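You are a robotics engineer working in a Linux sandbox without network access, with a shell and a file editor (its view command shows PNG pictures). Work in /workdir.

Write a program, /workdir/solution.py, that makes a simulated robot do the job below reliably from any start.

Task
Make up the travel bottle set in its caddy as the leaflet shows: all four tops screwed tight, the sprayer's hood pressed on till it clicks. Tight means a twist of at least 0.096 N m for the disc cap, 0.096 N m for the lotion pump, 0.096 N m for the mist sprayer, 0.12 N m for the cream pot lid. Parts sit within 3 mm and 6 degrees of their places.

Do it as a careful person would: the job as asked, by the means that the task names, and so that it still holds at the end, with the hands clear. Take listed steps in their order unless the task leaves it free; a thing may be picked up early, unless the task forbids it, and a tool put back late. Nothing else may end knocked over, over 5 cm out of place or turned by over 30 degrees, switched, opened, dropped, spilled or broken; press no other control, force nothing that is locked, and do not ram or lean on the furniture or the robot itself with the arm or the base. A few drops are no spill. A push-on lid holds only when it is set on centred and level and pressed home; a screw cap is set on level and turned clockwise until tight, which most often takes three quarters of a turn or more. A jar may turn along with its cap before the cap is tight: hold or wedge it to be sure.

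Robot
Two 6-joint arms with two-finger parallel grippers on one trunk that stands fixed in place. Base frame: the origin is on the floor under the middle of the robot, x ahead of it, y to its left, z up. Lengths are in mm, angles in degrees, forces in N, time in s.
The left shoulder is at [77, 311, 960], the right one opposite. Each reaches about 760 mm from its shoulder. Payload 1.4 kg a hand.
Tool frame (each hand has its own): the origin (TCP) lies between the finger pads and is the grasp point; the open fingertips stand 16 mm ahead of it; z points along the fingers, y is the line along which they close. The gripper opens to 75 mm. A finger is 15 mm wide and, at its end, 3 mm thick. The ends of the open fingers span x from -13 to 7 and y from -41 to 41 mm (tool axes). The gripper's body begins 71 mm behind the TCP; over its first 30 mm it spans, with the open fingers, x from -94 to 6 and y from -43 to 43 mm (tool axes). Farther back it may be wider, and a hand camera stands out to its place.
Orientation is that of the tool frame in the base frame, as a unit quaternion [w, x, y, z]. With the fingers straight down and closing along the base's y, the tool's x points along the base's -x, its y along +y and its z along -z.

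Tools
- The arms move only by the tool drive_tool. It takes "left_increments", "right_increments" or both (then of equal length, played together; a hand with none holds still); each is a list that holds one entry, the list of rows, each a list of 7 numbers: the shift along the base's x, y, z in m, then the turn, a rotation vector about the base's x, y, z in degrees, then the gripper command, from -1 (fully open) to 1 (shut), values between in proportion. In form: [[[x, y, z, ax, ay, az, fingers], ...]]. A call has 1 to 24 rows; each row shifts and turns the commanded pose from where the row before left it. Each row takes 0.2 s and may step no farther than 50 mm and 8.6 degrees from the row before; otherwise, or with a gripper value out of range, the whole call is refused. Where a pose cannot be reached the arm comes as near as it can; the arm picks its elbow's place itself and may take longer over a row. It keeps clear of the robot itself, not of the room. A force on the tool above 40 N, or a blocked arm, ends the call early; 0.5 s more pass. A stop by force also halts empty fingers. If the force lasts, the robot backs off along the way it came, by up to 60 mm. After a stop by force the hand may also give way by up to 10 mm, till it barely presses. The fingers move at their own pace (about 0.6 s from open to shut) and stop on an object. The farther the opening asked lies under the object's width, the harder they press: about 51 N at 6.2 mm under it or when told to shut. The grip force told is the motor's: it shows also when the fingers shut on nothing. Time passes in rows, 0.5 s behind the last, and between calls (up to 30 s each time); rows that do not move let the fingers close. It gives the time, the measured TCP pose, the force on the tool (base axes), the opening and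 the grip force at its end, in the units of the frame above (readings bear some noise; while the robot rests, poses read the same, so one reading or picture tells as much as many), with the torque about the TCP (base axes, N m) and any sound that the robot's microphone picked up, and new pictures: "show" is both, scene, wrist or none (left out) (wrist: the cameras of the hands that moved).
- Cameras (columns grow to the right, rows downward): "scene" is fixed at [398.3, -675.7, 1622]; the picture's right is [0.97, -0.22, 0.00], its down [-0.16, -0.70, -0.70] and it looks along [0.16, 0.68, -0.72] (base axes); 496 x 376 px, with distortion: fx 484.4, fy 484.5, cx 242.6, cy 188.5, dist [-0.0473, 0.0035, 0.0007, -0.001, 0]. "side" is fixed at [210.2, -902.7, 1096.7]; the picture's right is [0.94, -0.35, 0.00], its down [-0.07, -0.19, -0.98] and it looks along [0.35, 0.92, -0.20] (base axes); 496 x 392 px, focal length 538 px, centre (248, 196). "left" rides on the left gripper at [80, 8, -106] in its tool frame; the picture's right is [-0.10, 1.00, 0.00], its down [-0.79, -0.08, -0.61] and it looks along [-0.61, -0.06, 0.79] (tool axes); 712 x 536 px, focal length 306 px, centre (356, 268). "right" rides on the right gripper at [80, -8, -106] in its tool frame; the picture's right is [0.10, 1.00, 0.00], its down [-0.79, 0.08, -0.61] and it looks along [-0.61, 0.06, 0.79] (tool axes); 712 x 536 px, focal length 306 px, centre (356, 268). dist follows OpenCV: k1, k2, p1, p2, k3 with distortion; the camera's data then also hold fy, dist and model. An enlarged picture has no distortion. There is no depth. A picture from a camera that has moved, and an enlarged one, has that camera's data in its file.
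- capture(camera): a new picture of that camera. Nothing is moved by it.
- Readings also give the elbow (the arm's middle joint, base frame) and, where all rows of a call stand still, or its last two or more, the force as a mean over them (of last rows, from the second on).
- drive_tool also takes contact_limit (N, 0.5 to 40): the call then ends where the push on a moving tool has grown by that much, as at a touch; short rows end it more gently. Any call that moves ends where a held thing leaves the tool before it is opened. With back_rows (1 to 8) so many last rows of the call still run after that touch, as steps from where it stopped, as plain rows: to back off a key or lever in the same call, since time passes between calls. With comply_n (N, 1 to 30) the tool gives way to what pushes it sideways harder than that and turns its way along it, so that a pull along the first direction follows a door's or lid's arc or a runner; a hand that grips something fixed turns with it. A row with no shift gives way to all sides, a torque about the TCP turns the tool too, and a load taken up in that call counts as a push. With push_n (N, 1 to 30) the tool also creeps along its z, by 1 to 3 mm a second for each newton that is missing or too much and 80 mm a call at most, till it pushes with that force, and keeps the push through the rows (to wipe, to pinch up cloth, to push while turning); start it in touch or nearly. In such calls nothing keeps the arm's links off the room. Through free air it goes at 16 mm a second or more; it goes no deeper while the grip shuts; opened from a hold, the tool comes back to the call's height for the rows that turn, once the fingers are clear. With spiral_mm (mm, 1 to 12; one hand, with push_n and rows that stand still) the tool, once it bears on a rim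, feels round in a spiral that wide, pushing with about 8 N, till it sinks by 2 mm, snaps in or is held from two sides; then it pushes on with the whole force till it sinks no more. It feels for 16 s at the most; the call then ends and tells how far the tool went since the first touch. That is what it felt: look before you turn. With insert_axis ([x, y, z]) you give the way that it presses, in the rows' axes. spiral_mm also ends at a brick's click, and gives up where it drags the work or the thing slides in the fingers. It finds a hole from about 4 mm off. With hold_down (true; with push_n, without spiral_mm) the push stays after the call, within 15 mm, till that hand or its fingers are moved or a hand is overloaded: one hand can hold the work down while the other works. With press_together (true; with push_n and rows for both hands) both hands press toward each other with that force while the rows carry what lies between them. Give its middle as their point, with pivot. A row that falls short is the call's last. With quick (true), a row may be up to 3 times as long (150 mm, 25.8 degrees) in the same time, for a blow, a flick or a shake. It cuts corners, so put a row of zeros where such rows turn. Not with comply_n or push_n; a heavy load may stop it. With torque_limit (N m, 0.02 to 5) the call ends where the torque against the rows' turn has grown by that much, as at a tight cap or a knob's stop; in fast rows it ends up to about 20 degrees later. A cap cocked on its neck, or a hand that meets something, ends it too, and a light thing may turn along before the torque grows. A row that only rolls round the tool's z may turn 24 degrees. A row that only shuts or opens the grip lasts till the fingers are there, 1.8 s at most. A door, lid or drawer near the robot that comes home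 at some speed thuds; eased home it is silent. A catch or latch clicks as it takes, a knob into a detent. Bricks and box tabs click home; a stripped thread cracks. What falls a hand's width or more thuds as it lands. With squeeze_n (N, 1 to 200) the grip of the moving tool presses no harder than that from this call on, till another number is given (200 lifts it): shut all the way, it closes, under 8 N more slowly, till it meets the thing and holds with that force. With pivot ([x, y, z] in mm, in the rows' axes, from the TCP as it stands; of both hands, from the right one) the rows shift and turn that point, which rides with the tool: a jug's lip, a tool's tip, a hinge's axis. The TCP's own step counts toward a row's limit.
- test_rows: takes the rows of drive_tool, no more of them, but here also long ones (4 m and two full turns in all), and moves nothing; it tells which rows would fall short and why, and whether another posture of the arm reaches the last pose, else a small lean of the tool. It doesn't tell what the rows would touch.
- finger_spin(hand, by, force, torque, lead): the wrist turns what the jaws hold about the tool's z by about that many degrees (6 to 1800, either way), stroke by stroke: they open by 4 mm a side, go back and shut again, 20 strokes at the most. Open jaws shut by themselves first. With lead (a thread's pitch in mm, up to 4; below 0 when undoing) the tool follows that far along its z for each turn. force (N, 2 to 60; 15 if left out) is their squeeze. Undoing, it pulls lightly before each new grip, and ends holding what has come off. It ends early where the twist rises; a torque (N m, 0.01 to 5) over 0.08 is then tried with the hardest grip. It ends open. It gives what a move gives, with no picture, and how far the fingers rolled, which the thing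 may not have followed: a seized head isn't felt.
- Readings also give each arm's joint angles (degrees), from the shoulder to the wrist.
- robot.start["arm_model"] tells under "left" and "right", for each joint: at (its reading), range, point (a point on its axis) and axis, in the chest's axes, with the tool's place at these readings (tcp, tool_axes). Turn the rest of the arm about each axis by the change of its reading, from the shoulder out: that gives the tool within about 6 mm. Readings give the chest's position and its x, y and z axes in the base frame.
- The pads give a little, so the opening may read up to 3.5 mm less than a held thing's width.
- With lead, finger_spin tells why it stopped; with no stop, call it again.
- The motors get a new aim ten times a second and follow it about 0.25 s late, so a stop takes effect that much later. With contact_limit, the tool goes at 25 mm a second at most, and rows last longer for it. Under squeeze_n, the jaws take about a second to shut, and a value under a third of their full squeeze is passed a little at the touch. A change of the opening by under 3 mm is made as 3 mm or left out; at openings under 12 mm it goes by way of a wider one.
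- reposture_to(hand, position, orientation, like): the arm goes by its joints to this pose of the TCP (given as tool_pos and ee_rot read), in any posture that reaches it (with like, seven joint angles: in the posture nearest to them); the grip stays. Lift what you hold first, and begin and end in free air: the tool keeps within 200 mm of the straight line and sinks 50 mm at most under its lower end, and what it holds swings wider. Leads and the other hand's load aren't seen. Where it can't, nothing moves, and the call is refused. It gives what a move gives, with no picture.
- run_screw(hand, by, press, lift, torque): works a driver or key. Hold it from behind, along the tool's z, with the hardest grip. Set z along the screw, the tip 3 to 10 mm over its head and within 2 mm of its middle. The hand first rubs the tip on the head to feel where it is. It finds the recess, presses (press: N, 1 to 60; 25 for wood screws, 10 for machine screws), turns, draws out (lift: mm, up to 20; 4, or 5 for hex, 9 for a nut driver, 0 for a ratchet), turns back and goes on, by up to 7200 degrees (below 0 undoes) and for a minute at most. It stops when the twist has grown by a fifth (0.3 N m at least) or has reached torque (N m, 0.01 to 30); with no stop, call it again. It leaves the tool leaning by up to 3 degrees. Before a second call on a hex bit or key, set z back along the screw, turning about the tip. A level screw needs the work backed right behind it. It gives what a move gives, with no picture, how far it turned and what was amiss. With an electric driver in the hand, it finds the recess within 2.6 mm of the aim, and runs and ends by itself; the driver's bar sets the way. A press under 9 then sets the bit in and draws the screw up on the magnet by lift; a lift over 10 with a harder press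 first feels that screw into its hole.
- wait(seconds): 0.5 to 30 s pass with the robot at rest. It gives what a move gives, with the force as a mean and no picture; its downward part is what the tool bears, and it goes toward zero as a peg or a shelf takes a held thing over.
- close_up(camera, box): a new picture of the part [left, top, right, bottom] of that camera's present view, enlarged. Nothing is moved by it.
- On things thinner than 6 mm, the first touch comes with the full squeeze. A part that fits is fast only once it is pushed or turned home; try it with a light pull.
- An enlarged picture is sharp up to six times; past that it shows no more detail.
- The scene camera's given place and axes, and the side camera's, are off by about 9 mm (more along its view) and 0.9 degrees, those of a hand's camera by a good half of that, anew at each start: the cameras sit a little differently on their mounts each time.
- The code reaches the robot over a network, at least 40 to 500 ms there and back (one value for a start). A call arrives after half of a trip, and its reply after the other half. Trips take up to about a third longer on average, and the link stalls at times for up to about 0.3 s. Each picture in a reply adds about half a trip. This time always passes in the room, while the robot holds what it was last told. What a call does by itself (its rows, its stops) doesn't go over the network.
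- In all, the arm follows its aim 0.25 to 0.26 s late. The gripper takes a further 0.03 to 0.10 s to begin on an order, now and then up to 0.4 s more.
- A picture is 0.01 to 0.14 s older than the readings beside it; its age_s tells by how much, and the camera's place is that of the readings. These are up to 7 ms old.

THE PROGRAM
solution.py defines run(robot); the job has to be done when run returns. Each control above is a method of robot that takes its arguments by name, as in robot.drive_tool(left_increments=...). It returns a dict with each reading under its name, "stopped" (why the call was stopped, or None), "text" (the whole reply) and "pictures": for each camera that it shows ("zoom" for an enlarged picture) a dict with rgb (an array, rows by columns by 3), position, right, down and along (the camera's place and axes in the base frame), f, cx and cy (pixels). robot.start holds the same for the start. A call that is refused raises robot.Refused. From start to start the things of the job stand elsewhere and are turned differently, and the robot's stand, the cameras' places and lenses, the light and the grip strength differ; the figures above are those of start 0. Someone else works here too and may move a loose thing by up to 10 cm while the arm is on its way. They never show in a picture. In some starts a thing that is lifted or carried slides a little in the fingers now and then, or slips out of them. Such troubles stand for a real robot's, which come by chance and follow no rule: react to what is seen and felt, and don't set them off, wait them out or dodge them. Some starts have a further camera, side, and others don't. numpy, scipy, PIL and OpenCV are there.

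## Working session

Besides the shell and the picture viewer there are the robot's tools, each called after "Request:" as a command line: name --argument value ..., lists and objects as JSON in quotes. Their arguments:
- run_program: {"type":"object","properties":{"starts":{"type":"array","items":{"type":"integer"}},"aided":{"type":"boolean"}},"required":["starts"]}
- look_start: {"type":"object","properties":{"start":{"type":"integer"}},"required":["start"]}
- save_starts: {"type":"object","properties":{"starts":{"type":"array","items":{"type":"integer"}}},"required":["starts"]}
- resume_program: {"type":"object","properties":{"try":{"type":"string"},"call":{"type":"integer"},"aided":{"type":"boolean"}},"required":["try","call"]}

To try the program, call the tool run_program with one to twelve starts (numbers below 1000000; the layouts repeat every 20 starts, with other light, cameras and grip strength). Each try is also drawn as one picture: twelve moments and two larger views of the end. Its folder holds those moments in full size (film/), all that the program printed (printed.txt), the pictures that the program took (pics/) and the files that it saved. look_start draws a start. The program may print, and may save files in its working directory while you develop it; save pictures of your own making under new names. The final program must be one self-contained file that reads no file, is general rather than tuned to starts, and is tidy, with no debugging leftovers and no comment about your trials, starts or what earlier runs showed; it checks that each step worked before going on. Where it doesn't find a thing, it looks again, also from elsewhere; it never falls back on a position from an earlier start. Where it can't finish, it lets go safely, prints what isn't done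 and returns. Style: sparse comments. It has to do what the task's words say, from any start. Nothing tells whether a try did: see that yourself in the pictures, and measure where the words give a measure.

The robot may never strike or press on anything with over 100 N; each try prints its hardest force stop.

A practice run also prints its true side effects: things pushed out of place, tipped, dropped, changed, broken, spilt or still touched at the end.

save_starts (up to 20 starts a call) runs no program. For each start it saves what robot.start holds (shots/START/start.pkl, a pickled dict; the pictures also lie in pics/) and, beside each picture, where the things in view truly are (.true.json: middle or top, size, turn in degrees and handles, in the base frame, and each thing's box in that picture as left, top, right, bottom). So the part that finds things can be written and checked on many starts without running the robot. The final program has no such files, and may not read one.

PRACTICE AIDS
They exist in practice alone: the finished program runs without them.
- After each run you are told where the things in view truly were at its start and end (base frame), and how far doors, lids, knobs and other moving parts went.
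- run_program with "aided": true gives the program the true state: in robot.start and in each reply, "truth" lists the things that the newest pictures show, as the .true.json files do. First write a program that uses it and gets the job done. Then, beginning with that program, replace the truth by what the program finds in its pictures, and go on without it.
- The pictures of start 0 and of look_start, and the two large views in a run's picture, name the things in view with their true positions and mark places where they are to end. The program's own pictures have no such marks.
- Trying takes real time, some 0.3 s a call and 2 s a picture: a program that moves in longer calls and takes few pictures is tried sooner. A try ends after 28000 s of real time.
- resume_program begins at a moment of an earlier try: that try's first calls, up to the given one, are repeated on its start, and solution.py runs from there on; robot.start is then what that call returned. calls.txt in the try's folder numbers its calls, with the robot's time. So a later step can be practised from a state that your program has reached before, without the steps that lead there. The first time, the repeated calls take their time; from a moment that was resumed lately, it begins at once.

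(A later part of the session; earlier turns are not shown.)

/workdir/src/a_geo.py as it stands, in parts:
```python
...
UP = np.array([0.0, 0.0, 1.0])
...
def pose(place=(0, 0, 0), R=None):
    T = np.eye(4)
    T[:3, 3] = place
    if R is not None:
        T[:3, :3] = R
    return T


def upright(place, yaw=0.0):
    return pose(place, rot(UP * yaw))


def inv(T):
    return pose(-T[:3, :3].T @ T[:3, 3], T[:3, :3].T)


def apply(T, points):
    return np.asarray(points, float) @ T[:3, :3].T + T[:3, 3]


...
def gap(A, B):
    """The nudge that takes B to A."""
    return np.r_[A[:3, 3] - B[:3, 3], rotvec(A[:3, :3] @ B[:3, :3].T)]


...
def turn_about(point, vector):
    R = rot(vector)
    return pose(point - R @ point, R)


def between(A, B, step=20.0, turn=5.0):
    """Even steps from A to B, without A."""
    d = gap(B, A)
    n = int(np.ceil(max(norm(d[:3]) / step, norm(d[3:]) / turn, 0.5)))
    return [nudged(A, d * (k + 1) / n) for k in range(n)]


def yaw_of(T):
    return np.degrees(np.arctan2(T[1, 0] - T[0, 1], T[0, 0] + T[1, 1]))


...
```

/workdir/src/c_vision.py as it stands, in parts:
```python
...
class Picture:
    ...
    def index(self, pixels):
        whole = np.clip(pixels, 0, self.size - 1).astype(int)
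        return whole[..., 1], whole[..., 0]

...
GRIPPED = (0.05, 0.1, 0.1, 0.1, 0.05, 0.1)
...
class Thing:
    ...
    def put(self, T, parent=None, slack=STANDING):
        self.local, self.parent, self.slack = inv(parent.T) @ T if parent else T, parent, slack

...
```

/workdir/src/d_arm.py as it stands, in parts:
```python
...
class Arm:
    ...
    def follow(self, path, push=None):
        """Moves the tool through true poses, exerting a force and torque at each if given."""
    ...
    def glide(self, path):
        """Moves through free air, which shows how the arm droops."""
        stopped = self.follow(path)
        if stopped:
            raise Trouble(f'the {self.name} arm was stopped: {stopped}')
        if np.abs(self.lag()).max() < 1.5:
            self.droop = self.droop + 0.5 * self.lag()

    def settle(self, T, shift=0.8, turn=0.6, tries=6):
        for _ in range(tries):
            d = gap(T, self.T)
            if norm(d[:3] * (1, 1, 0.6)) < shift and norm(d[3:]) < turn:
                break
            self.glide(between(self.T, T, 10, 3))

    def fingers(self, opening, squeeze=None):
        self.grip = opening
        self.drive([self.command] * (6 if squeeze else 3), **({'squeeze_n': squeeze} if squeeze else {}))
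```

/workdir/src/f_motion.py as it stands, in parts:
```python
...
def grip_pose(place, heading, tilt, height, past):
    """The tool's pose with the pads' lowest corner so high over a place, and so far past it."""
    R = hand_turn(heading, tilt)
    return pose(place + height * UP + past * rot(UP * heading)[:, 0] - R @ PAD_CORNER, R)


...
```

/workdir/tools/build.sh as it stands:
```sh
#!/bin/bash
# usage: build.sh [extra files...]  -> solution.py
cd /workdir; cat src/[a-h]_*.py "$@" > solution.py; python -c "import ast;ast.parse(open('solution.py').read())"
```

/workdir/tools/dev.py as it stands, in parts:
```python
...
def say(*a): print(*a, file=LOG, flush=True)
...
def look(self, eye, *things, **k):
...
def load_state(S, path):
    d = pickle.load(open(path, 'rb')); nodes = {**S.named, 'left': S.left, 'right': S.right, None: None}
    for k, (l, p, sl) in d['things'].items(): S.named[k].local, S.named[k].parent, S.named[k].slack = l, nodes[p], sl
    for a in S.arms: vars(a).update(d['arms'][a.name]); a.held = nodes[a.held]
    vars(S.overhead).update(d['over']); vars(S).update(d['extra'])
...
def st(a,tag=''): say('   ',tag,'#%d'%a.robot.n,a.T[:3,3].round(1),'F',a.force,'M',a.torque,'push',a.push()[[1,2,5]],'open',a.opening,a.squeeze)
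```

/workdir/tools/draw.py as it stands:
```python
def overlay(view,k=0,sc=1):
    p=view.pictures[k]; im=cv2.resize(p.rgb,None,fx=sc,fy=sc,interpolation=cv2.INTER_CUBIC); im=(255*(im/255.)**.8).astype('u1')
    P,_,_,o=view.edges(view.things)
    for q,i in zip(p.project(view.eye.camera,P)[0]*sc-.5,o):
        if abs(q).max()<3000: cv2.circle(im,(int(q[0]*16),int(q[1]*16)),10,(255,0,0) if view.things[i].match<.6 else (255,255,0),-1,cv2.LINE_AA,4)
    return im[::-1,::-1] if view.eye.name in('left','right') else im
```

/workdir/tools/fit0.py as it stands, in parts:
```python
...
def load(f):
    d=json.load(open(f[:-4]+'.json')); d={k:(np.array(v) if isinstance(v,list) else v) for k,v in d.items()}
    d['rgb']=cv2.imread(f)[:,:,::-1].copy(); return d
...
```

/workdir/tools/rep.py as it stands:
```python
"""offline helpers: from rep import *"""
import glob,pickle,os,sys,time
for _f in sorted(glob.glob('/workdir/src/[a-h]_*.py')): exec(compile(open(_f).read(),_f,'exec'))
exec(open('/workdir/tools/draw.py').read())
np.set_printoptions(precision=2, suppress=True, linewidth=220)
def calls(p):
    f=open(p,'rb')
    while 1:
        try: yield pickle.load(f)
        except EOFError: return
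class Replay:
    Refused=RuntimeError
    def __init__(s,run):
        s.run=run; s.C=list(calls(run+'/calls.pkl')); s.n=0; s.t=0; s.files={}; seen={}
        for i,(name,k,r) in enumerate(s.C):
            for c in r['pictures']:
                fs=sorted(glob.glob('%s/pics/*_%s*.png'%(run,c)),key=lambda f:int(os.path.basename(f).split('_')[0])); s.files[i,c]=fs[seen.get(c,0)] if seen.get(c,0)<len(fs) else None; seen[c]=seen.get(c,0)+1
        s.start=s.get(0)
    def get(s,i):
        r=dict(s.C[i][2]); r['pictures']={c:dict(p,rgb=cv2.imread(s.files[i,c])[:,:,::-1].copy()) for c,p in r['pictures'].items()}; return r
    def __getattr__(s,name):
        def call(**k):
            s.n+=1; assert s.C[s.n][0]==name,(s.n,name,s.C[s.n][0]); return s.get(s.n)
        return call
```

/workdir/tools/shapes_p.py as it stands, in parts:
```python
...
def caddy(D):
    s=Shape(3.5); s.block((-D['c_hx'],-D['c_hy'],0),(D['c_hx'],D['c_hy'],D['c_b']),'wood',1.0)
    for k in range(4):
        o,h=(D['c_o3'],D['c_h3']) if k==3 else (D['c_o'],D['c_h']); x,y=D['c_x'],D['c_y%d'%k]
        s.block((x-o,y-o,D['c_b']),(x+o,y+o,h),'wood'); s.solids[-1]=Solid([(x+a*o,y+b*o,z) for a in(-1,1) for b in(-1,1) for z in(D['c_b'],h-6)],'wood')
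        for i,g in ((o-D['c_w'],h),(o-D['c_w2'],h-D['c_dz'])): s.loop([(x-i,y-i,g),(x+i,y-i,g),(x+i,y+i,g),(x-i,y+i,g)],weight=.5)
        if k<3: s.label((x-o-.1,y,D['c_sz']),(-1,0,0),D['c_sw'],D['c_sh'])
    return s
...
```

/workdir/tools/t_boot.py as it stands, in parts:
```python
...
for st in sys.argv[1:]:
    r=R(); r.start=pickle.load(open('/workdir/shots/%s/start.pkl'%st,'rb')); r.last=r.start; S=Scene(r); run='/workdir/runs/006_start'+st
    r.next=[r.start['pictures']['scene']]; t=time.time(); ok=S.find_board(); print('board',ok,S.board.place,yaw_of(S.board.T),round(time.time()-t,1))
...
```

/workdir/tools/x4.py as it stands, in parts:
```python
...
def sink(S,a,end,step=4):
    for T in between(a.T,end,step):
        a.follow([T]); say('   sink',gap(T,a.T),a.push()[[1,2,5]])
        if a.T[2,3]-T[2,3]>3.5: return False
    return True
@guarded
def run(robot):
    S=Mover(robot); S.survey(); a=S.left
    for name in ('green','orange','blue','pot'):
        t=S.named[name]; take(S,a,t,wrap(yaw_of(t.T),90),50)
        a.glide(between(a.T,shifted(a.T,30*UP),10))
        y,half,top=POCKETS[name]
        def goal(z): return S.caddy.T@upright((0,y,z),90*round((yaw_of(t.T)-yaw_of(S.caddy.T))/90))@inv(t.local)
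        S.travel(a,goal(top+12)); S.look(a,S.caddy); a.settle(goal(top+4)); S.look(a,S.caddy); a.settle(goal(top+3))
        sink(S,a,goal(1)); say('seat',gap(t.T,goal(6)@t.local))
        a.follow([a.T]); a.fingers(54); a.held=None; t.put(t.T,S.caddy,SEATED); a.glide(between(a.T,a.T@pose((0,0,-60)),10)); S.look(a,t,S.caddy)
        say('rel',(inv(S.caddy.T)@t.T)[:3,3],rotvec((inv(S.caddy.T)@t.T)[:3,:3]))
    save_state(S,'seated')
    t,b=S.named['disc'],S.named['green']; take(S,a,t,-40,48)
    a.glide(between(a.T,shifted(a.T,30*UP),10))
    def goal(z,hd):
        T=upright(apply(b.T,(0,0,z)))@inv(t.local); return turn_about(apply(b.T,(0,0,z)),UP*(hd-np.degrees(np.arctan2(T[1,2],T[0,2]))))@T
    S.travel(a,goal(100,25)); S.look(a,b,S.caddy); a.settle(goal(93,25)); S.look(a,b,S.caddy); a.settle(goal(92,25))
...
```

```bash
cd /workdir; sed -n 7,200p runs/011_start2/log.txt | cut -c1-190; tail -32 runs/011_start4/log.txt | cut -c1-190; tail -22 runs/011_start3/log.txt | cut -c1-190
```

```text
#27 t=83 look left innov [-1.34 -0.31  0.28 -0.02 -0.07  0.05] board:0.96/74 green:0.88/208[ 1.2 -0.4 -0.   0.   0.  -0.8] 3.1s
      green est-true [ 1.1 -0.2  0.4] lean 0.0/0 yaw -0/-90.0 [748.0, 837.0]
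#29 t=87 look left innov [-0.17 -0.42 -0.37 -0.11 -0.02 -0.05] board:1.00/50 green:0.94/160[ 0.4 -0.1  0.   0.   0.   0.1] 1.6s
      green est-true [ 1.6 -0.3  0.4] lean 0.0/0 yaw 0/-90.0 [748.0, 837.0]
   err [ 0.48 -0.08  0.86  0.08 -0.24 -0.06]
    grip #31 [484.8 246.1 803.3] F [-0.5  1.  -0.9] M [0. 0. 0.] push [-0.11  0.09  0.01] open 33.4 28.3
#32 t=92 look left innov [-0.01  0.11 -0.18 -0.    0.02 -0.03] board:1.00/48 green:0.89/153[-0.  -0.  -0.  -0.  -0.  -0.2] 1.2s
      green est-true [ 1.5 -0.3  0.4] lean 0.0/0 yaw -0/-90.0 [748.0, 837.0]
#35 t=97 look left innov [-0.52 -0.41  1.41 -0.09 -0.07 -0.04] board:1.00/24 caddy:0.88/478[-1.5 -0.2 -0.  -0.   0.   0.2] green:0.89/153[-0.4 -0.5  1.4 -0.1 -0.1 -0. ] 1.1s
      caddy est-true [-0.1 -0.4 -0.1] lean 0.0/0 yaw 0/-90.0 [748.0, 782.0]
      green est-true [-0.9  0.  -0.3] lean 0.2/0 yaw -0/-90.0 [796.0, 885.0]
#38 t=100 look left innov [-0.09  0.36 -1.05  0.08 -0.    0.02] board:1.00/25 caddy:0.91/487[ 0.1 -0.2  0.   0.   0.  -0. ] green:0.90/153[-0.1  0.4 -1.1  0.1 -0.   0. ] 1.3s
      caddy est-true [ 0.1 -0.7 -0.1] lean 0.0/0 yaw -0/-90.0 [748.0, 782.0]
      green est-true [-0.6  0.1 -0.1] lean 0.1/0 yaw 0/-90.0 [784.0, 873.0]
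   sink [-0.82  0.44 -1.96  0.07  0.26  0.15] [-0.1  -0.39  0.04]
   sink [-0.48  0.02 -2.18 -0.06  0.01  0.09] [ 0.03 -0.99  0.01]
   sink [ 0.52 -0.46 -0.3  -0.14 -0.08  0.01] [-0.1  -0.23  0.  ]
   sink [ 0.7  -0.14  0.93 -0.1  -0.11  0.07] [-0.13  0.24  0.02]
   sink [ 0.49  0.07  0.7  -0.09 -0.05  0.07] [-0.17  0.23  0.02]
   sink [ 0.42 -0.26 -0.23 -0.12  0.06 -0.05] [-0.38 -0.03  0.02]
   sink [ 0.45 -0.26 -0.77 -0.11  0.07 -0.04] [-0.47 -0.27  0.03]
   sink [ 0.07 -0.18 -0.81 -0.11  0.08 -0.03] [-0.19 -0.26  0.  ]
   sink [-0.19 -0.16 -3.5  -0.1   0.24 -0.01] [-0.55 -1.23  0.03]
seat [ 0.43  0.25 -1.5   0.1  -0.24  0.01]
#52 t=114 look left innov [-0.35  0.02  0.09 -0.06 -0.01 -0.02] board:1.00/31 caddy:0.90/684[ 0.4  0.2 -0.  -0.   0.  -0.1] green:0.88/182[ 1.  -0.6  1.  -0.  -0.1  0.2] orange:0.00/6 1.5s
      caddy est-true [ 0.5 -0.5 -0.1] lean 0.0/0 yaw -0/-90.0 [748.0, 782.0]
      green est-true [ 0.3 -0.1  0.3] lean 0.3/0 yaw 0/-90.0 [754.0, 843.0]
rel [ 0.84 95.44  5.93] [ 0.06 -0.32  0.32]
#54 t=118 look left innov [-0.14  0.66 -0.27  0.08  0.13  0.03] board:0.98/65 orange:0.90/208[ 0.1 -0.4  0.  -0.  -0.  -0.5] 1.3s
      orange est-true [ 1.8 -0.8  0.4] lean 0.0/0 yaw -1/-90.0 [748.0, 837.0]
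#56 t=121 look left innov [ 0.22 -0.28  0.46 -0.05 -0.07 -0.03] board:1.00/47 orange:0.92/161[-0.6  0.4 -0.   0.   0.   0.6] 1.3s
      orange est-true [ 1.2 -0.4  0.4] lean 0.0/0 yaw -0/-90.0 [748.0, 837.0]
   err [-0.1  -0.67 -0.2  -0.05  0.02 -0.  ]
    grip #59 [483.7 171.9 802.1] F [-0.6  0.6 -0.3] M [-0.01 -0.02  0.03] push [ 0.25  0.37 -0.03] open 33.4 29.5
#60 t=126 look left innov [ 0.13  0.13 -0.04  0.04  0.03 -0.01] board:1.00/47 orange:0.94/150[-0.3  1.1  0.  -0.  -0.   0.8] 1.3s
      orange est-true [ 0.8 -0.4 -0.6] lean 0.0/0 yaw 1/-90.0 [748.0, 837.0]
#63 t=131 look left innov [ 0.09  0.32  0.78 -0.03 -0.1   0.01] board:0.90/31 caddy:0.87/551[-1.7 -0.2 -0.  -0.  -0.  -0.2] orange:0.92/150[ 0.2  0.3  0.8 -0.  -0.1  0. ] 1.2s
      caddy est-true [-0.1 -0.5 -0.1] lean 0.0/0 yaw -0/-90.0 [748.0, 782.0]
      orange est-true [-0.4 -0.1  0.1] lean 0.2/0 yaw 0/-91.0 [794.0, 883.0]
#70 t=137 look left innov [-0.01  0.01 -0.01 -0.01 -0.02  0.01] board:1.00/29 caddy:0.93/578[ 0.   0.3 -0.  -0.  -0.  -0.1] orange:0.92/150[ 0. -0.  0. -0. -0.  0.] 1.2s
      caddy est-true [-0.1 -0.2 -0.1] lean 0.0/0 yaw -0/-90.0 [748.0, 782.0]
      orange est-true [-0.2  0.1 -0.4] lean 0.1/0 yaw -0/-91.0 [785.0, 874.0]
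   sink [-1.51 -0.38 -2.02  0.17  0.36 -0.06] [-0.16 -0.26  0.03]
   sink [-0.57 -0.88 -1.16  0.04  0.02 -0.24] [ 0.96 -0.56 -0.14]
   sink [-0.42  0.14 -3.97 -0.24  0.12  0.12] [ 0.71 -1.51 -0.09]
seat [ 0.44 -0.46 24.34  0.17 -0.18 -0.1 ]
#77 t=145 look left innov [-0.14  0.04 -0.57  0.05  0.02 -0.03] board:1.00/37 caddy:0.96/659[ 0.3 -0.2  0.   0.   0.   0.2] orange:0.66/241[-0.9  0.5 -0.4  0.6  1.2  0.9] 1.6s
      caddy est-true [ 0.2 -0.4 -0.1] lean 0.0/0 yaw 0/-90.0 [748.0, 782.0]
      orange est-true [ 0.1 -0.8 24.6] lean 1.4/0 yaw 1/-89.0 [754.0, 843.0]
rel [-0.96 32.27 30.25] [0.78 1.12 0.62]
#79 t=149 look left innov [ 0.43  0.3   0.54  0.17 -0.04  0.06] board:1.00/61 orange:0.47/94 blue:0.90/208[-1.  -0.5 -0.   0.   0.   0.1] 1.4s
      blue est-true [ 0.3 -0.9  0.4] lean 0.0/0 yaw 0/-90.0 [748.0, 837.0]
#81 t=152 look left innov [ 0.   -0.02 -0.13 -0.    0.03 -0.01] board:1.00/43 orange:0.57/76 blue:0.93/160[ 0.7  0.4 -0.   0.   0.   0.1] 1.2s
      blue est-true [ 0.9 -0.6  0.4] lean 0.0/0 yaw 0/-90.0 [748.0, 837.0]
   err [-0.2   0.07 -0.03 -0.04 -0.19 -0.02]
    grip #84 [484.7  96.  802.3] F [ 0.6 -0.5  0.1] M [0.01 0.05 0.03] push [ 0.81  0.64 -0.12] open 33.4 29.1
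#85 t=158 look left innov [-0.05 -0.1  -0.19 -0.05  0.04 -0.04] board:1.00/42 blue:0.93/150[-0.  -0.   0.   0.   0.   0.3] 1.5s
      blue est-true [ 0.9 -0.6  0.4] lean 0.0/0 yaw 0/-90.0 [748.0, 837.0]
#88 t=163 look left innov [ 0.26  0.18  0.39  0.02 -0.04  0.01] board:1.00/21 caddy:0.84/502[-1.4 -0.6 -0.  -0.  -0.  -0.1] orange:0.34/181 blue:0.90/150[ 0.3  0.2  0.4  0.  -0.   0. ] 1.1s
      caddy est-true [-0.2 -0.5 -0.1] lean 0.0/0 yaw 0/-90.0 [748.0, 782.0]
      blue est-true [-0.2 -0.1 -0.2] lean 0.2/0 yaw 0/-90.0 [792.0, 882.0]
#92 t=167 look left innov [-0.19 -0.02 -1.04  0.01  0.06 -0.03] board:1.00/20 caddy:0.80/515[ 0.3  0.2  0.  -0.  -0.   0.1] orange:0.35/184 blue:0.87/150[-0.2 -0.  -1.   0.   0.1 -0. ] 1.3s
      caddy est-true [ 0.2 -0.4 -0.1] lean 0.0/0 yaw 0/-90.0 [748.0, 782.0]
      blue est-true [ 0.4  0.4 -0.1] lean 0.3/0 yaw -0/-90.0 [784.0, 874.0]
   sink [ 0.61  0.66 -1.3   0.07 -0.07 -0.07] [ 0.34 -0.59 -0.08]
   sink [ 0.48  0.38  0.34 -0.07 -0.19 -0.09] [ 1.82 -0.43 -0.25]
   sink [ 0.22  0.53  0.45 -0.06 -0.15 -0.02] [ 2.25 -0.33 -0.27]
   sink [ 0.55  0.4   0.46 -0.05 -0.11  0.03] [ 0.47 -0.03 -0.06]
   sink [ 0.4   0.48  0.47 -0.04 -0.08  0.06] [ 0.47  0.04 -0.05]
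   sink [ 0.27 -0.02  0.25  0.01 -0.14 -0.01] [ 0.66 -0.14 -0.08]
   sink [ 0.45 -0.12  0.07  0.03 -0.11  0.01] [-0.55 -0.09  0.06]
   sink [-0.13 -0.3  -0.1  -0.15 -0.33 -0.17] [ 5.06 -0.69 -0.62]
   sink [-0.61 -0.04 -4.38 -0.14 -0.04  0.03] [ 2.9  -1.75 -0.36]
seat [ 0.57  0.18 -0.61  0.14  0.04 -0.03]
#105 t=180 look left innov [ 0.07 -0.09 -0.43  0.03 -0.05 -0.01] board:1.00/26 caddy:0.92/667[ 0.3  0.1 -0.   0.   0.   0. ] orange:0.56/142 blue:0.93/182[ 0.  -0.   0.4 -0.  -0.2 -0.3] 1.6s
      caddy est-true [ 0.4 -0.2 -0.1] lean 0.0/0 yaw 0/-90.0 [748.0, 782.0]
      blue est-true [-0.2 -0.1  0.3] lean 0.2/0 yaw -0/-90.0 [754.0, 843.0]
rel [  0.26 -31.76   5.9 ] [ 0.15  0.   -0.09]
#107 t=184 look left innov [ 0.13  0.07  0.43 -0.01 -0.01  0.01] board:1.00/73 orange:0.42/132 pot:0.92/266[-1.6 -0.3 -0.  -0.  -0.  -0.1] 1.2s
      pot est-true [-0.4 -0.8  0.4] lean 0.0/0 yaw -0/-90.0 [748.0, 799.0]
#109 t=187 look left innov [-0.11  0.12  0.28 -0.07  0.18  0.01] board:0.91/45 orange:0.50/56 pot:0.96/263[ 0.3 -0.  -0.   0.  -0.   0.5] 1.2s
      pot est-true [-0.1 -0.8  0.4] lean 0.0/0 yaw 0/-90.0 [748.0, 799.0]
   err [-0.73  0.17  0.01  0.18  0.27 -0.01]
    grip #116 [482.7  15.7 784.1] F [-1.6  1.   0. ] M [-0.01 -0.03  0.  ] push [-0.02 -0.17  0.03] open 41.4 27.5
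#117 t=196 look left innov [-0.11 -0.08 -0.65  0.09 -0.   -0.03] board:0.83/42 orange:0.38/165 pot:0.98/252[ 0.3  0.1  0.  -0.   0.   0.2] 1.2s
      pot est-true [ 0.2  0.3 -0.5] lean 0.0/0 yaw 0/-90.0 [748.0, 799.0]
#120 t=201 look left innov [ 0.39  0.03  1.34 -0.03 -0.11  0.03] board:0.62/16 caddy:0.91/382[ 0.2 -0.6 -0.   0.  -0.   0. ] orange:0.17/153 pot:0.94/252[ 0.5 -0.   1.3 -0.  -0.1  0. ] 1.4s
      caddy est-true [-0.2 -0.7 -0.1] lean 0.0/0 yaw 0/-90.0 [748.0, 782.0]
      pot est-true [-0.5 -0.6 -0.6] lean 0.5/0 yaw -0/-91.0 [782.0, 833.0]
#122 t=202 look left innov [ 0.1   0.08 -1.13  0.09  0.02 -0.  ] board:1.00/16 caddy:0.86/390[ 1.  -0.2  0.  -0.  -0.  -0.1] orange:0.13/150 pot:0.93/252[ 0.1  0.1 -1.1  0.1  0.  -0. ] 1.3s
      caddy est-true [ 0.8 -0.9 -0.1] lean 0.0/0 yaw 0/-90.0 [748.0, 782.0]
      pot est-true [ 0.3 -0.6  0.1] lean 0.1/0 yaw 0/-90.0 [777.0, 828.0]
   sink [ 0.68 -0.58  2.04 -0.15 -0.13 -0.07] [-1.94  0.63  0.22]
   sink [-0.08 -0.04  0.03 -0.04  0.04 -0.  ] [-0.14  0.06  0.02]
   sink [ 0.2  -0.35  0.79 -0.08 -0.1  -0.01] [ 0.4   0.09 -0.05]
   sink [ 0.01  0.12 -0.02  0.12  0.08  0.08] [-4.31  0.29  0.52]
   sink [ 0.46 -0.51  2.02 -0.15 -0.07  0.  ] [-1.54  0.58  0.19]
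   sink [-0.54 -0.01 -0.53 -0.04 -0.05 -0.17] [ 8.1  -0.38 -0.97]
   sink [-1.01 -0.09 -4.31 -0.14 -0.03 -0.25] [13.64 -1.69 -1.66]
seat [ 0.99  0.19 -0.69  0.14  0.03  0.25]
#133 t=214 look left innov [-0.19  0.12 -1.43  0.14  0.04 -0.04] board:1.00/16 caddy:0.87/507[-0.6  0.6 -0.   0.   0.   0.3] orange:0.28/200 pot:0.92/243[-0.   0.5 -0.1  0.  -0.6  0.1] 1.3s
      caddy est-true [ 0.1 -0.3 -0.1] lean 0.1/0 yaw 0/-90.0 [748.0, 782.0]
      pot est-true [ 0.7 -0.4  0.2] lean 0.6/0 yaw 0/-90.0 [754.0, 805.0]
rel [  1.09 -97.96   5.82] [ 0.21 -0.55 -0.05]
STATE seated call 133
#135 t=218 look left innov [ 0.6  -0.01 -0.45  0.03 -0.01 -0.02] board:0.99/78 disc:1.00/115[ 0.5 -0.1 -0.  -0.  -0.  -0. ] 0.9s
      disc est-true [ 0.3 -0.4  0.2] lean 0.0/0 yaw -0/-90.0 [748.0, 772.0]
#137 t=220 look left innov [ 0.25  0.19  1.23 -0.01 -0.15  0.03] board:0.72/61 disc:0.91/115[-1.2  1.4 -0.  -0.   0.  -2.2] 1.1s
      disc est-true [-0.8  0.9  0.2] lean 0.0/0 yaw -2/-90.0 [748.0, 772.0]
   err [ 0.23 -0.28  0.52 -0.11  0.18 -0.09]
    grip #139 [468.6 -58.2 764.2] F [-1.   0.3  0.9] M [-0.04 -0.03  0.04] push [-1.22 -0.15  0.09] open 25.1 14.8
#140 t=225 look left innov [ 0.62 -0.05 -0.48  0.1   0.05  0.02] board:0.92/64 disc:0.91/87[ 1.4 -0.1 -0.  -0.   0.  -2.6] pump:0.55/22 1.0s
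      disc est-true [ 0.6 -0.1  0.2] lean 0.0/0 yaw -5/-90.0 [748.0, 773.0]
#143 t=232 look left innov [-0.44  0.36 -0.26 -0.    0.03  0.01] board:1.00/25 caddy:0.88/208[-1.2 -0.3  0.   0.   0.  -0.4] green:0.90/175[-0.9 -0.5  0.2  0.5 -0.  -0.3] orange:0.40/235 dis
      caddy est-true [-0.2 -0.8 -0.1] lean 0.1/0 yaw -0/-90.0 [748.0, 782.0]
      green est-true [ 0.1 -0.3  0.4] lean 0.6/0 yaw 0/-90.0 [754.0, 843.0]
      disc est-true [-1.8 -1.2  0.5] lean 0.4/0 yaw 62/-23.0 [853.0, 878.0]
#150 t=238 look left innov [-0.27 -0.17 -0.55 -0.01  0.04 -0.  ] board:1.00/28 caddy:0.87/270[-0.   0.2 -0.  -0.   0.  -0.1] green:0.85/150[ 0.8  0.5  0.   0.1 -0.7 -0.1] orange:0.51/235 dis
      caddy est-true [-0.2 -0.6 -0.1] lean 0.1/0 yaw -0/-90.0 [748.0, 782.0]
      green est-true [0.4 0.  0.4] lean 1.3/0 yaw 0/-90.0 [754.0, 843.0]
      disc est-true [-1.5 -1.1  0.3] lean 0.1/0 yaw 62/-23.0 [846.0, 870.0]
STATE hover call 150
   sink [-0.86  0.23 -1.35  0.03  0.12 -0.06] [ 1.53 -1.06 -0.44]
   sink [-1.29  0.07 -3.27  0.1   0.3  -0.  ] [ 0.9  -1.31 -0.28]
   sink [-0.82  0.06 -3.06  0.11  0.31 -0.01] [-0.11 -0.73  0.02]
   sink [-0.31  0.11 -3.37  0.11  0.27  0.01] [-0.79 -0.6   0.2 ]
   sink [-0.26  0.04 -3.11  0.04  0.16 -0.01] [-0.01 -0.96 -0.02]
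   sink [-0.5   0.15 -5.64  0.03  0.27 -0.02] [ 0.55 -1.91 -0.16]
#157 t=244 look left innov [ 0.15  0.26  1.21 -0.01 -0.04 -0.01] board:1.00/29 caddy:0.83/308[ 0.6  0.3 -0.  -0.   0.   0.1] green:0.97/93[ 1.2  0.3 -0.7 -0.1  0.5 -0.1] orange:0.52/244 disc
      caddy est-true [-0.5 -0.3 -0.1] lean 0.1/0 yaw -0/-90.0 [748.0, 782.0]
      green est-true [ 1.   0.4 -1.3] lean 0.8/1 yaw -0/-90.0 [754.0, 843.0]
      disc est-true [-0.5 -0.3 -0.4] lean 0.3/1 yaw 62/-23.0 [837.0, 862.0]
height [-1.04 -0.44 83.13]
#148 t=237 look left innov [-0.02 -0.1  -0.84  0.06 -0.02 -0.02] board:1.00/15 caddy:0.83/462[0.9 0.6 0.  0.  0.  0. ] blue:0.45/114 pot:0.88/243[1.8 1.1 2.1 0.3 1.  0.4] 1.2s
      caddy est-true [ 0.9  1.3 -0.1] lean 0.0/0 yaw 0/-90.0 [748.0, 782.0]
      pot est-true [ 1.7  1.6 -0.4] lean 0.7/0 yaw 1/-90.0 [754.0, 805.0]
rel [  1.08 -97.57   5.18] [0.17 0.75 0.41]
STATE seated call 148
#150 t=240 look left innov [ 0.41  0.34 -0.24 -0.05  0.17  0.  ] board:0.89/74 blue:0.58/36 disc:1.00/115[ 1.   0.1 -0.  -0.  -0.   3.2] 0.9s
      disc est-true [0.4 0.  0.2] lean 0.0/0 yaw 3/-90.0 [748.0, 772.0]
#152 t=243 look left innov [ 0.08  0.14  0.59  0.02 -0.11  0.  ] board:0.86/63 disc:0.87/115[-0.3  1.  -0.  -0.   0.  -5.1] lid:0.58/151 0.9s
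      disc est-true [0.1 1.  0.2] lean 0.0/0 yaw -2/-90.0 [748.0, 772.0]
   err [-0.01  0.42 -0.41  0.16 -0.18 -0.28]
    grip #154 [482.2 -61.8 766.9] F [-0.2 -0.3 -0.3] M [ 0.03  0.02 -0.03] push [0.43 0.05 0.12] open 25.1 9.3
#155 t=248 look left innov [-0.54 -0.31 -0.4   0.04  0.01  0.01] board:0.87/62 disc:0.86/90[ 0.3 -1.4 -0.  -0.   0.  -0.5] 1.0s
      disc est-true [ 1.4  0.6 -0.8] lean 0.0/0 yaw -2/-91.0 [748.0, 773.0]
#158 t=256 look left innov [ 0.03 -0.36  0.18 -0.05 -0.01 -0.03] board:0.93/27 caddy:0.84/111[-0.1 -0.9  0.   0.   0.  -0.3] green:0.84/177[ 0.6 -1.5 -0.2  0.4 -0.3 -1. ] blue:0.49/37 disc:0
      caddy est-true [-0.  -0.  -0.1] lean 0.0/0 yaw 0/-90.0 [748.0, 782.0]
      green est-true [-0.   0.7 -0.1] lean 0.0/0 yaw 1/-90.0 [754.0, 843.0]
      disc est-true [-0.1 -0.2 -0.5] lean 0.1/0 yaw 65/-24.0 [855.0, 879.0]
#162 t=260 look left innov [-0.08  0.19 -0.49  0.03 -0.    0.  ] board:0.86/22 caddy:0.86/159[ 0.1 -0.4  0.   0.   0.  -0.2] green:0.86/155[ 0.2 -0.6  0.3 -0.3 -0.  -0.1] blue:0.43/42 disc:0
      caddy est-true [ 0.  -0.4 -0.1] lean 0.0/0 yaw 0/-90.0 [748.0, 782.0]
      green est-true [0.2 0.3 0.1] lean 0.2/0 yaw 0/-90.0 [754.0, 843.0]
      disc est-true [-0.  -0.3 -0.4] lean 0.1/0 yaw 65/-24.0 [846.0, 871.0]
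STATE hover call 162
   sink [-0.39  0.72 -0.23  0.05  0.12  0.07] [ 0.39  0.04 -0.03]
   sink [-0.67  0.03 -2.16  0.02  0.26  0.17] [-1.15  0.02  0.29]
   sink [-0.77  0.02 -0.13 -0.04  0.1   0.13] [ 0.32 -0.06 -0.07]
   sink [-0.95 -0.56 -1.27 -0.09  0.09  0.05] [ 0.76 -0.81 -0.27]
   sink [-1.34 -0.01 -3.89 -0.02  0.37  0.01] [ 0.81 -1.22 -0.21]
#168 t=265 look left innov [-0.08  0.24  0.6   0.01 -0.03 -0.01] board:1.00/23 caddy:0.83/199[-0.4  0.3 -0.  -0.  -0.  -0. ] green:0.99/102[ 0.2  0.4 -0.1  0.1  0.9 -0.4] blue:0.44/41 disc:0
      caddy est-true [-0.4 -0.1 -0.1] lean 0.0/0 yaw -0/-90.0 [748.0, 782.0]
      green est-true [ 1.   0.7 -0.9] lean 0.9/1 yaw 0/-90.0 [754.0, 844.0]
      disc est-true [-0.6 -0.2 -0. ] lean 0.4/1 yaw 65/-24.0 [837.0, 862.0]
height [-0.13 -0.02 83.13]
   sink [-0.04 -0.12 -3.28  0.09  0.16  0.01] [-2.47 -0.81  0.3 ]
seat [ 0.2   0.03 -1.72 -0.09 -0.16 -0.01]
#126 t=198 look left innov [ 0.14 -0.04 -0.64  0.06 -0.02  0.01] board:0.95/21 caddy:0.82/654[ 0.8 -0.3 -0.  -0.  -0.  -0. ] green:0.24/216 blue:0.96/182[ 0.3 -0.8  1.3  0.5  0.6 -0.2] 1.6s
      caddy est-true [ 0.7 -0.3 -0.1] lean 0.1/0 yaw 0/-90.0 [748.0, 782.0]
      blue est-true [0.7 0.2 0.1] lean 0.5/0 yaw 0/-90.0 [754.0, 843.0]
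rel [  0.88 -32.18   5.68] [0.44 0.04 0.04]
Traceback (most recent call last):
  File "solution.py", line 1187, in run
    try: f(Spy(robot))
         ~^^^^^^^^^^^^
  File "solution.py", line 1208, in run
    t=S.named[name]; take(S,a,t,wrap(yaw_of(t.T),90),50)
                     ~~~~^^^^^^^^^^^^^^^^^^^^^^^^^^^^^^^
  File "solution.py", line 1196, in take
    S.travel(a,G()@pose((0,0,-55))); S.look(a,t)
    ~~~~~~~~^^^^^^^^^^^^^^^^^^^^^^^
  File "solution.py", line 1107, in travel
    path = self.route(arm, goal)
  File "solution.py", line 1104, in route
    raise Trouble(f'no clear way for the {arm.name} arm')
<run_path>.Trouble: no clear way for the left arm
```

```bash
cd /workdir && cat >> tools/dev.py <<'EOF'
def resume(robot,cls,run,tag):
    g={}; src=open('/workdir/tools/rep.py').read(); exec('import glob,pickle,os,cv2\n'+src[src.index('def calls'):],g)
    S=cls(g['Replay']('/workdir/runs/'+run)); load_state(S,'/workdir/runs/%s/state_%s.pkl'%(run,tag)); S.robot=robot
    for a in S.arms: a.robot=robot
    robot.n=pickle.load(open('/workdir/runs/%s/state_%s.pkl'%(run,tag),'rb'))['n']; robot.start={**robot.start,**S.left.__dict__.get('reply',{})}
    return S
EOF
python - <<'EOF'
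s=open('/workdir/tools/x4.py').read()
s=s[:s.index('@guarded')]+'''
@guarded
def run(robot):
    S=resume(robot,Mover,'011_start2','hover'); a=S.left; t,b=S.named['disc'],S.named['green']
    def goal(z,hd):
        T=upright(apply(b.T,(0,0,z)))@inv(t.local); return turn_about(apply(b.T,(0,0,z)),UP*(hd-np.degrees(np.arctan2(T[1,2],T[0,2]))))@T
    sink(S,a,goal(70,25),3); down=np.array([0,0,-2.,0,0,0]); tot=0; H=lambda:(inv(b.T)@t.T)[:3,3].round(1)
    for k in range(7):
        for hd in range(10,-51,-15):
            z=H()[2]; P=between(a.T,goal(z,hd),10,5); a.follow(P,[down]*len(P)); tot+=15; st(a,'turned %d %s %s'%(tot,H(),gap(goal(z,hd),a.T)[3:]))
        a.follow([a.T]); S.look(a,b,S.caddy); say('H',H(),'caddy',S.caddy.place,yaw_of(S.caddy.T))
        a.fingers(46); a.held=None; t.put(t.T,b,(.3,.3,1.5,1,1,.01))
        G=lambda hd: grip_pose(t.place,hd,48,3.5,2)
        a.glide([G(hd) for hd in range(-45,26,7)]); S.look(a,t,S.caddy); say('free H',H()); a.settle(G(25))
        a.fingers(0,20); S.look(a,t,S.caddy); t.put(t.T,a,GRIPPED); a.held=t; st(a,'grip')
    a.follow([a.T]); a.fingers(46); a.glide(between(a.T,a.T@pose((0,0,-50))))
'''
open('/workdir/tools/x5.py','w').write(s)
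EOF
tools/build.sh tools/dev.py tools/x5.py; grep -c . runs/011_start2/calls.txt
```

```text
157
```

Request:
resume_program --try "runs/011_start2" --call 150 --aided true

```text
start 2: the program ran to its end; ended at 393 s after 111 calls; force stops 0; side effects: none; picture: runs/012_start2/film.png
truly, at the start (base frame, mm): green refill bottle middle [500.0, 235.0, 792.0], turned -90.0 degrees; orange refill bottle middle [500.0, 160.0, 792.0], turned -90.0 degrees; blue refill bottle middle [500.0, 85.0, 792.0], turned -90.0 degrees; pink cream pot middle [500.0, 5.0, 773.0], turned -90.0 degrees; disc cap middle [490.0, -75.0, 760.0], turned -90.0 degrees; lotion pump middle [656.0, -110.0, 803.0], turned -90.0 degrees; mist sprayer middle [660.0, -185.0, 802.0], turned -90.0 degrees; sprayer hood middle [555.0, -185.0, 761.0], turned 180.0 degrees; cream pot lid middle [480.0, -160.0, 756.0], turned -90.0 degrees; hair towel middle [576.0, 576.0, 763.0], its own corners [[556.0, 567.0, 745.0], [682.0, 479.0, 748.0], [667.0, 660.0, 745.0], [465.0, 712.0, 745.0]], 33% lying open
truly, at the end (base frame, mm): green refill bottle middle [656.0, 206.0, 798.0], turned -90.0 degrees; orange refill bottle middle [655.0, 142.0, 798.0], turned -89.0 degrees; blue refill bottle middle [656.0, 78.0, 798.0], turned -90.0 degrees; pink cream pot middle [656.0, 12.0, 779.0], turned -90.0 degrees; disc cap middle [656.0, 206.0, 845.0], turned -177.0 degrees; lotion pump middle [656.0, -110.0, 803.0], turned -90.0 degrees; mist sprayer middle [660.0, -185.0, 802.0], turned -90.0 degrees; sprayer hood middle [555.0, -185.0, 761.0], turned 180.0 degrees; cream pot lid middle [480.0, -160.0, 756.0], turned -90.0 degrees; bottle caddy middle [655.0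, 110.0, 765.0], turned -90.0 degrees; grey work board middle [575.0, 25.0, 777.0], turned -90.0 degrees; bottle leaflet middle [900.0, 32.0, 873.0], turned -101.0 degrees; hair towel middle [576.0, 576.0, 763.0], its own corners [[556.0, 567.0, 745.0], [682.0, 479.0, 748.0], [667.0, 660.0, 745.0], [465.0, 712.0, 745.0]], 33% lying open
```

```bash
cd /workdir && grep -v "look left\|caddy est\|green est" runs/012_start2/log.txt | cut -c1-190
```

```text
   sink [-0.04 -0.16  0.19 -0.04 -0.   -0.1 ] [ 0.37 -0.09 -0.12]
   sink [-0.39  0.16 -1.47  0.05  0.03 -0.04] [ 1.1  -1.02 -0.33]
   sink [-0.75  0.25 -2.72  0.08  0.15 -0.1 ] [ 1.5  -1.49 -0.45]
   sink [-1.13  0.46 -4.41  0.14  0.43 -0.05] [ 0.37 -1.25 -0.11]
    turned 15 [-1.7  0.5 82.1] [ 0.05 -0.28 -0.45] #155 [630. 216. 852.] F [ 2.3 -1.5  0.5] M [-0.05  0.02  0.04] push [-0.55 -0.75  0.05] open 25.1 14.6
    turned 30 [-2.2  1.1 81.4] [-0.06 -0.21 -0.26] #156 [629.4 218.3 851.2] F [-2.9  0.   0.3] M [-0.03 -0.08  0.09] push [-1.21 -1.34 -0.01] open 25.1 14.7
    turned 45 [-2.   1.  80.6] [-0.09 -0.2  -0.4 ] #157 [630.  220.  850.5] F [-1.9  0.2  1.2] M [-0.07 -0.06  0.04] push [-0.53 -1.33 -0.34] open 25.1 14.4
    turned 60 [-1.6  1.2 80.3] [ 0.01 -0.05 -0.47] #158 [631.1 221.7 850.2] F [-2.8 -0.1  2.6] M [-0.04  0.02  0.02] push [-0.24 -0.65 -0.99] open 25.1 14.8
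    turned 75 [-1.   1.6 80.7] [-0.   -0.07 -0.46] #159 [632.8 223.4 850.5] F [-4.7 -1.1  1.6] M [-0.04  0.03  0.07] push [ 0.47 -0.52 -1.51] open 25.1 14.6
      disc est-true [-0.4  1.  -0.3] lean 0.1/0 yaw -12/-97.0 [836.0, 861.0]
H [-0.5  0.7 82.4] caddy [638.05 121.76 745.44] 0.158691491984884
      disc est-true [-1.1 -0.8  0.5] lean 0.7/0 yaw -12/-97.0 [836.0, 861.0]
free H [-0.8 -0.2 82.3]
      disc est-true [-0.8 -0.7  0.6] lean 1.1/0 yaw -11/-97.0 [836.0, 861.0]
    grip #167 [631.  214.7 851.3] F [-1.7  0.  -0.2] M [-0.02  0.03 -0.02] push [-0.2   0.77  0.09] open 25.3 20.0
    turned 90 [ 0.   0.7 82.7] [ 0.05  0.02 -0.3 ] #168 [631.4 217.5 851.7] F [ 4.4 -1.3  0.6] M [ 0.02 -0.05  0.05] push [ 0.01 -2.2  -0.05] open 25.3 20.2
    turned 105 [ 0.2  0.2 82. ] [-0.25 -0.   -0.26] #169 [631.5 218.4 851. ] F [ 2.4 -0.3  0. ] M [ 0.   -0.08  0.04] push [ 0.66 -1.92 -0.11] open 25.3 20.0
    turned 120 [-0.2  0.7 80.4] [-0.18 -0.02 -0.32] #170 [631.6 220.5 849.4] F [-3.9 -0.4  0.9] M [ 0.   -0.11  0.04] push [ 0.11 -1.29 -0.15] open 25.3 19.8
    turned 135 [ 0.5  0.9 80.4] [-0.21  0.09 -0.36] #171 [633.  222.1 849.4] F [0.6 0.3 0.5] M [-0.02  0.02  0.08] push [ 0.2  -1.86 -0.16] open 25.3 20.2
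    turned 150 [ 0.5  0.4 80.4] [-0.35  0.35 -0.4 ] #172 [634.  222.7 849.4] F [-1.7 -0.9  1.4] M [-0.04 -0.06  0.02] push [ 1.18 -0.09 -1.59] open 25.3 20.3
      disc est-true [-0.4  1.  -0.1] lean 0.4/1 yaw -86/-171.0 [836.0, 860.0]
H [-0.2  0.5 81.8] caddy [637.99 122.39 745.41] 0.1300515440423627
      disc est-true [-1.  -0.7 -0.2] lean 1.0/0 yaw -86/-171.0 [836.0, 860.0]
free H [-0.5 -0.2 81.7]
      disc est-true [-0.7 -0.5  0.3] lean 1.0/0 yaw -86/-171.0 [836.0, 860.0]
    grip #183 [631.1 214.9 851.1] F [ 0.6  0.3 -0.6] M [-0.03  0.01  0.02] push [-1.32  1.01  0.39] open 25.0 20.0
    turned 165 [-0.4 -0.1 81. ] [-0.26  0.06 -0.26] #184 [631.3 216.6 850.2] F [ 2.6 -1.5  2. ] M [0.   0.03 0.09] push [ 0.12 -1.35 -0.04] open 25.0 19.6
    turned 180 [-0.8 -0.3 80.9] [-0.05  0.36 -0.15] #185 [630.7 218.1 850. ] F [ 2.  -1.7  1.3] M [-0.05  0.    0.03] push [-1.31 -0.47 -0.05] open 25.0 19.2
    turned 195 [-1.1 -0.2 79.3] [-0.01  0.43 -0.61] #186 [630.8 219.8 848.5] F [-0.8 -0.8  1.7] M [ 0.   -0.03  0.06] push [-0.77  0.76 -0.8 ] open 25.0 19.6
    turned 210 [-0.7 -0.2 79.2] [-0.    0.09 -0.59] #187 [632.1 221.2 848.4] F [-2.7  0.6  2.5] M [-0.06 -0.06  0.06] push [ 0.37 -0.63 -0.97] open 25.0 19.3
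    turned 225 [-0.1  0.3 80.2] [-0.07  0.18 -0.29] #188 [633.7 222.8 849.4] F [3.2 0.6 2.3] M [ 0.03 -0.02  0.05] push [ 0.73 -0.73 -1.29] open 25.0 19.1
      disc est-true [-0.   0.7  0.2] lean 0.4/0 yaw -161/115.0 [835.0, 860.0]
H [-0.   0.3 81. ] caddy [637.98 121.8  745.43] 0.12658352174810458
      disc est-true [ 0.1 -0.5 -0.3] lean 2.1/0 yaw -160/115.0 [835.0, 859.0]
free H [-0.4 -0.3 80.6]
      disc est-true [ 0.7  0.  -0.5] lean 3.3/0 yaw -160/115.0 [835.0, 860.0]
    grip #200 [631.6 215.  849.7] F [-0.1 -0.7  0.4] M [ 0.01 -0.01  0.02] push [-0.93  0.71  0.28] open 25.3 17.2
    turned 240 [-1.8  0.6 80.4] [-0.22 -0.54  0.06] #201 [628.8 217.1 849.2] F [ 1.4 -0.3  2. ] M [0.02 0.16 0.03] push [ 0.27 -2.9  -0.07] open 25.3 17.2
    turned 255 [-2.1  1.1 79.3] [-0.36 -0.31 -0.12] #202 [628.4 219.6 848.1] F [-2.4  0.1  1.4] M [ 0.03 -0.02  0.05] push [-0.46 -1.94 -0.03] open 25.3 17.0
    turned 270 [-1.8  1.1 78.8] [-0.22 -0.08 -0.32] #203 [629.1 221.4 847.6] F [-1.5 -0.2  2.8] M [ 0.01 -0.03  0.05] push [-0.42 -1.64 -0.35] open 25.3 17.0
    turned 285 [-0.3  0.8 78.4] [-0.02 -0.01 -0.33] #204 [631.4 223.  847.2] F [-2.3  0.1  2.7] M [ 0.01 -0.01  0.03] push [ 0.02 -1.56 -0.36] open 25.3 17.0
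    turned 300 [-0.2  1.2 78.2] [-0.27  0.09 -0.34] #205 [632.8 224.7 847. ] F [-4.3  0.3  1.8] M [0.05 0.03 0.03] push [ 0.62 -1.24 -0.96] open 25.3 16.8
      disc est-true [ 1.  -0.5 -0.9] lean 0.3/1 yaw 126/41.0 [834.0, 859.0]
H [ 0.3  0.1 80.3] caddy [638.15 122.57 745.44] 0.1434820778813296
      disc est-true [ 0.8  0.  -1.1] lean 1.5/0 yaw 126/41.0 [834.0, 859.0]
free H [ 0.2 -0.1 80. ]
      disc est-true [-0.3  0.6 -0.2] lean 0.8/0 yaw 126/41.0 [834.0, 859.0]
    grip #213 [632.7 215.2 851. ] F [ 0.6 -0.3  0.6] M [ 0.02 -0.02  0.02] push [-0.83 -0.07  0.21] open 25.0 19.5
    turned 315 [ 0.3 -0.5 79.3] [ 0.09  0.24 -0.37] #214 [632.6 216.5 849.9] F [-1.3  0.3  1.9] M [-0.02 -0.04  0.07] push [-0.05 -1.02 -0.02] open 25.0 19.4
    turned 330 [ 0.  -0.3 79.9] [ 0.26  0.3  -0.52] #215 [632.3 218.2 850.4] F [ 4.2 -1.1  0.9] M [0.01 0.02 0.05] push [-0.52 -1.22 -0.12] open 25.0 19.7
    turned 345 [-0.7 -0.3 78.6] [ 0.18  0.15 -0.24] #216 [632.  219.7 849.2] F [ 0.3 -0.4 -0.1] M [-0.02 -0.07  0.03] push [-0.52 -0.41 -0.38] open 25.0 20.1
    turned 360 [-0.8 -0.1 78.2] [ 0.35  0.23 -0.46] #217 [632.6 221.3 848.7] F [-1.2 -0.8  1.7] M [-0.02  0.01  0.07] push [-0.1   0.24 -1.25] open 25.0 19.2
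    turned 375 [-0.2  0.2 78. ] [ 0.17 -0.09 -0.38] #218 [634.4 222.6 848.5] F [-5.  -0.5  2.1] M [-0.03  0.03  0.1 ] push [ 0.42 -1.02 -0.78] open 25.0 19.6
      disc est-true [ 0.6  0.4 -0.1] lean 0.3/0 yaw 51/-34.0 [834.0, 858.0]
H [ 0.3 -0.4 79.6] caddy [638.07 121.84 745.45] 0.15369072981825305
      disc est-true [ 0.2 -0.5 -0.7] lean 2.8/0 yaw 52/-34.0 [834.0, 858.0]
free H [-0.5 -0.5 79.3]
      disc est-true [-0.3 -0.2  0. ] lean 0.8/0 yaw 54/-31.0 [834.0, 858.0]
    grip #227 [631.9 214.5 852.1] F [ 0.7 -0.1 -0.2] M [ 0.   -0.01  0.01] push [ 0.38 -1.11 -0.12] open 25.3 16.4
    turned 390 [ 0.  -0.4 79.1] [ 0.28 -0.07 -0.5 ] #228 [632.1 216.  851.4] F [ 0.7 -0.7  1.2] M [-0.01 -0.03  0.06] push [ 1.01 -2.18 -0.26] open 25.3 16.2
    turned 405 [-0.1 -0.2 79. ] [ 0.11  0.06 -0.53] #229 [631.8 217.5 851.3] F [ 1.5 -0.7  1. ] M [-0.06  0.04  0.05] push [ 0.27 -1.71 -0.15] open 25.3 16.3
    turned 420 [-0.8 -0.4 77.8] [-0.04 -0.06 -0.14] #230 [631.5 218.8 850.2] F [-1.1 -0.8  1.7] M [-0.08 -0.03  0.08] push [ 0.02 -1.25 -0.2 ] open 25.3 16.1
    turned 435 [-0.7  0.6 77.6] [-0.01  0.06 -0.39] #231 [632.2 221.2 849.9] F [-5.3 -1.2  2.7] M [-0.03 -0.04  0.07] push [-0.02 -0.85 -0.76] open 25.3 16.7
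    turned 450 [-0.   0.6 78.4] [-0.15  0.24 -0.65] #232 [633.9 222.2 850.7] F [3.2 0.4 2.1] M [-0.02  0.1   0.06] push [ 1.3   0.39 -2.2 ] open 25.3 16.5
      disc est-true [ 0.3  0.1 -0.7] lean 0.1/1 yaw -21/-105.0 [833.0, 858.0]
H [-0.3  0.1 79.3] caddy [638.09 121.94 745.44] 0.10435202926069542
      disc est-true [-0.4 -0.3  0.3] lean 1.3/0 yaw -20/-105.0 [833.0, 858.0]
free H [-0.2  0.3 79.2]
      disc est-true [ 0.5 -0.1 -0.2] lean 0.7/0 yaw -20/-105.0 [835.0, 859.0]
    grip #243 [632.2 215.2 851.1] F [-4.8  1.2 -0.3] M [ 0.02 -0.02 -0.01] push [-0.07 -0.67 -0.04] open 25.0 20.1
    turned 465 [ 0.4 -1.5 78.2] [0.04 0.1  0.  ] #244 [632.3 215.9 849.4] F [ 2.6 -0.8  3.6] M [-0.03  0.07  0.02] push [ 0.44 -1.18 -0.05] open 25.0 20.1
    turned 480 [-0.  -1.1 77.9] [-0.1   0.08 -0.03] #245 [631.9 218.1 849.1] F [ 2.1 -1.   2.2] M [-0.04  0.01  0.06] push [ 0.38 -1.71 -0.08] open 25.0 19.6
    turned 495 [-0.8 -1.6 76.4] [ 0.1   0.04 -0.15] #246 [631.6 219.5 847.6] F [-3.8  0.5  2.1] M [-0.08 -0.08  0.1 ] push [ 0.12 -0.75 -0.34] open 25.0 20.0
    turned 510 [-1.1 -0.8 76. ] [ 0.26  0.18 -0.  ] #247 [632.2 222.  847.2] F [-3.7  0.2  2.3] M [-0.05 -0.02  0.07] push [-0.15 -0.31 -0.95] open 25.0 19.4
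    turned 525 [-0.6 -1.8 76.4] [ 0.51 -0.04 -0.16] #248 [634.1 222.4 847.5] F [-3.3 -0.1  1.9] M [-0.05 -0.01  0.07] push [ 0.8  -0.57 -1.2 ] open 25.0 19.7
      disc est-true [ 1.  -2.  -0.5] lean 0.6/0 yaw -95/-179.0 [832.0, 857.0]
H [ 1.1 -1.7 78.1] caddy [637.82 121.16 745.43] 0.015497720698716957
      disc est-true [ 0.2 -0.  -0.8] lean 1.7/0 yaw -94/-179.0 [833.0, 857.0]
free H [ 0.1  0.2 78. ]
      disc est-true [ 1.6  0.8 -0.6] lean 4.1/1 yaw -92/-177.0 [833.0, 858.0]
    grip #258 [632.8 217.  850.8] F [ 0.6 -0.1 -0.8] M [0.01 0.01 0.02] push [-3.69  0.9   0.96] open 25.3 16.0
```

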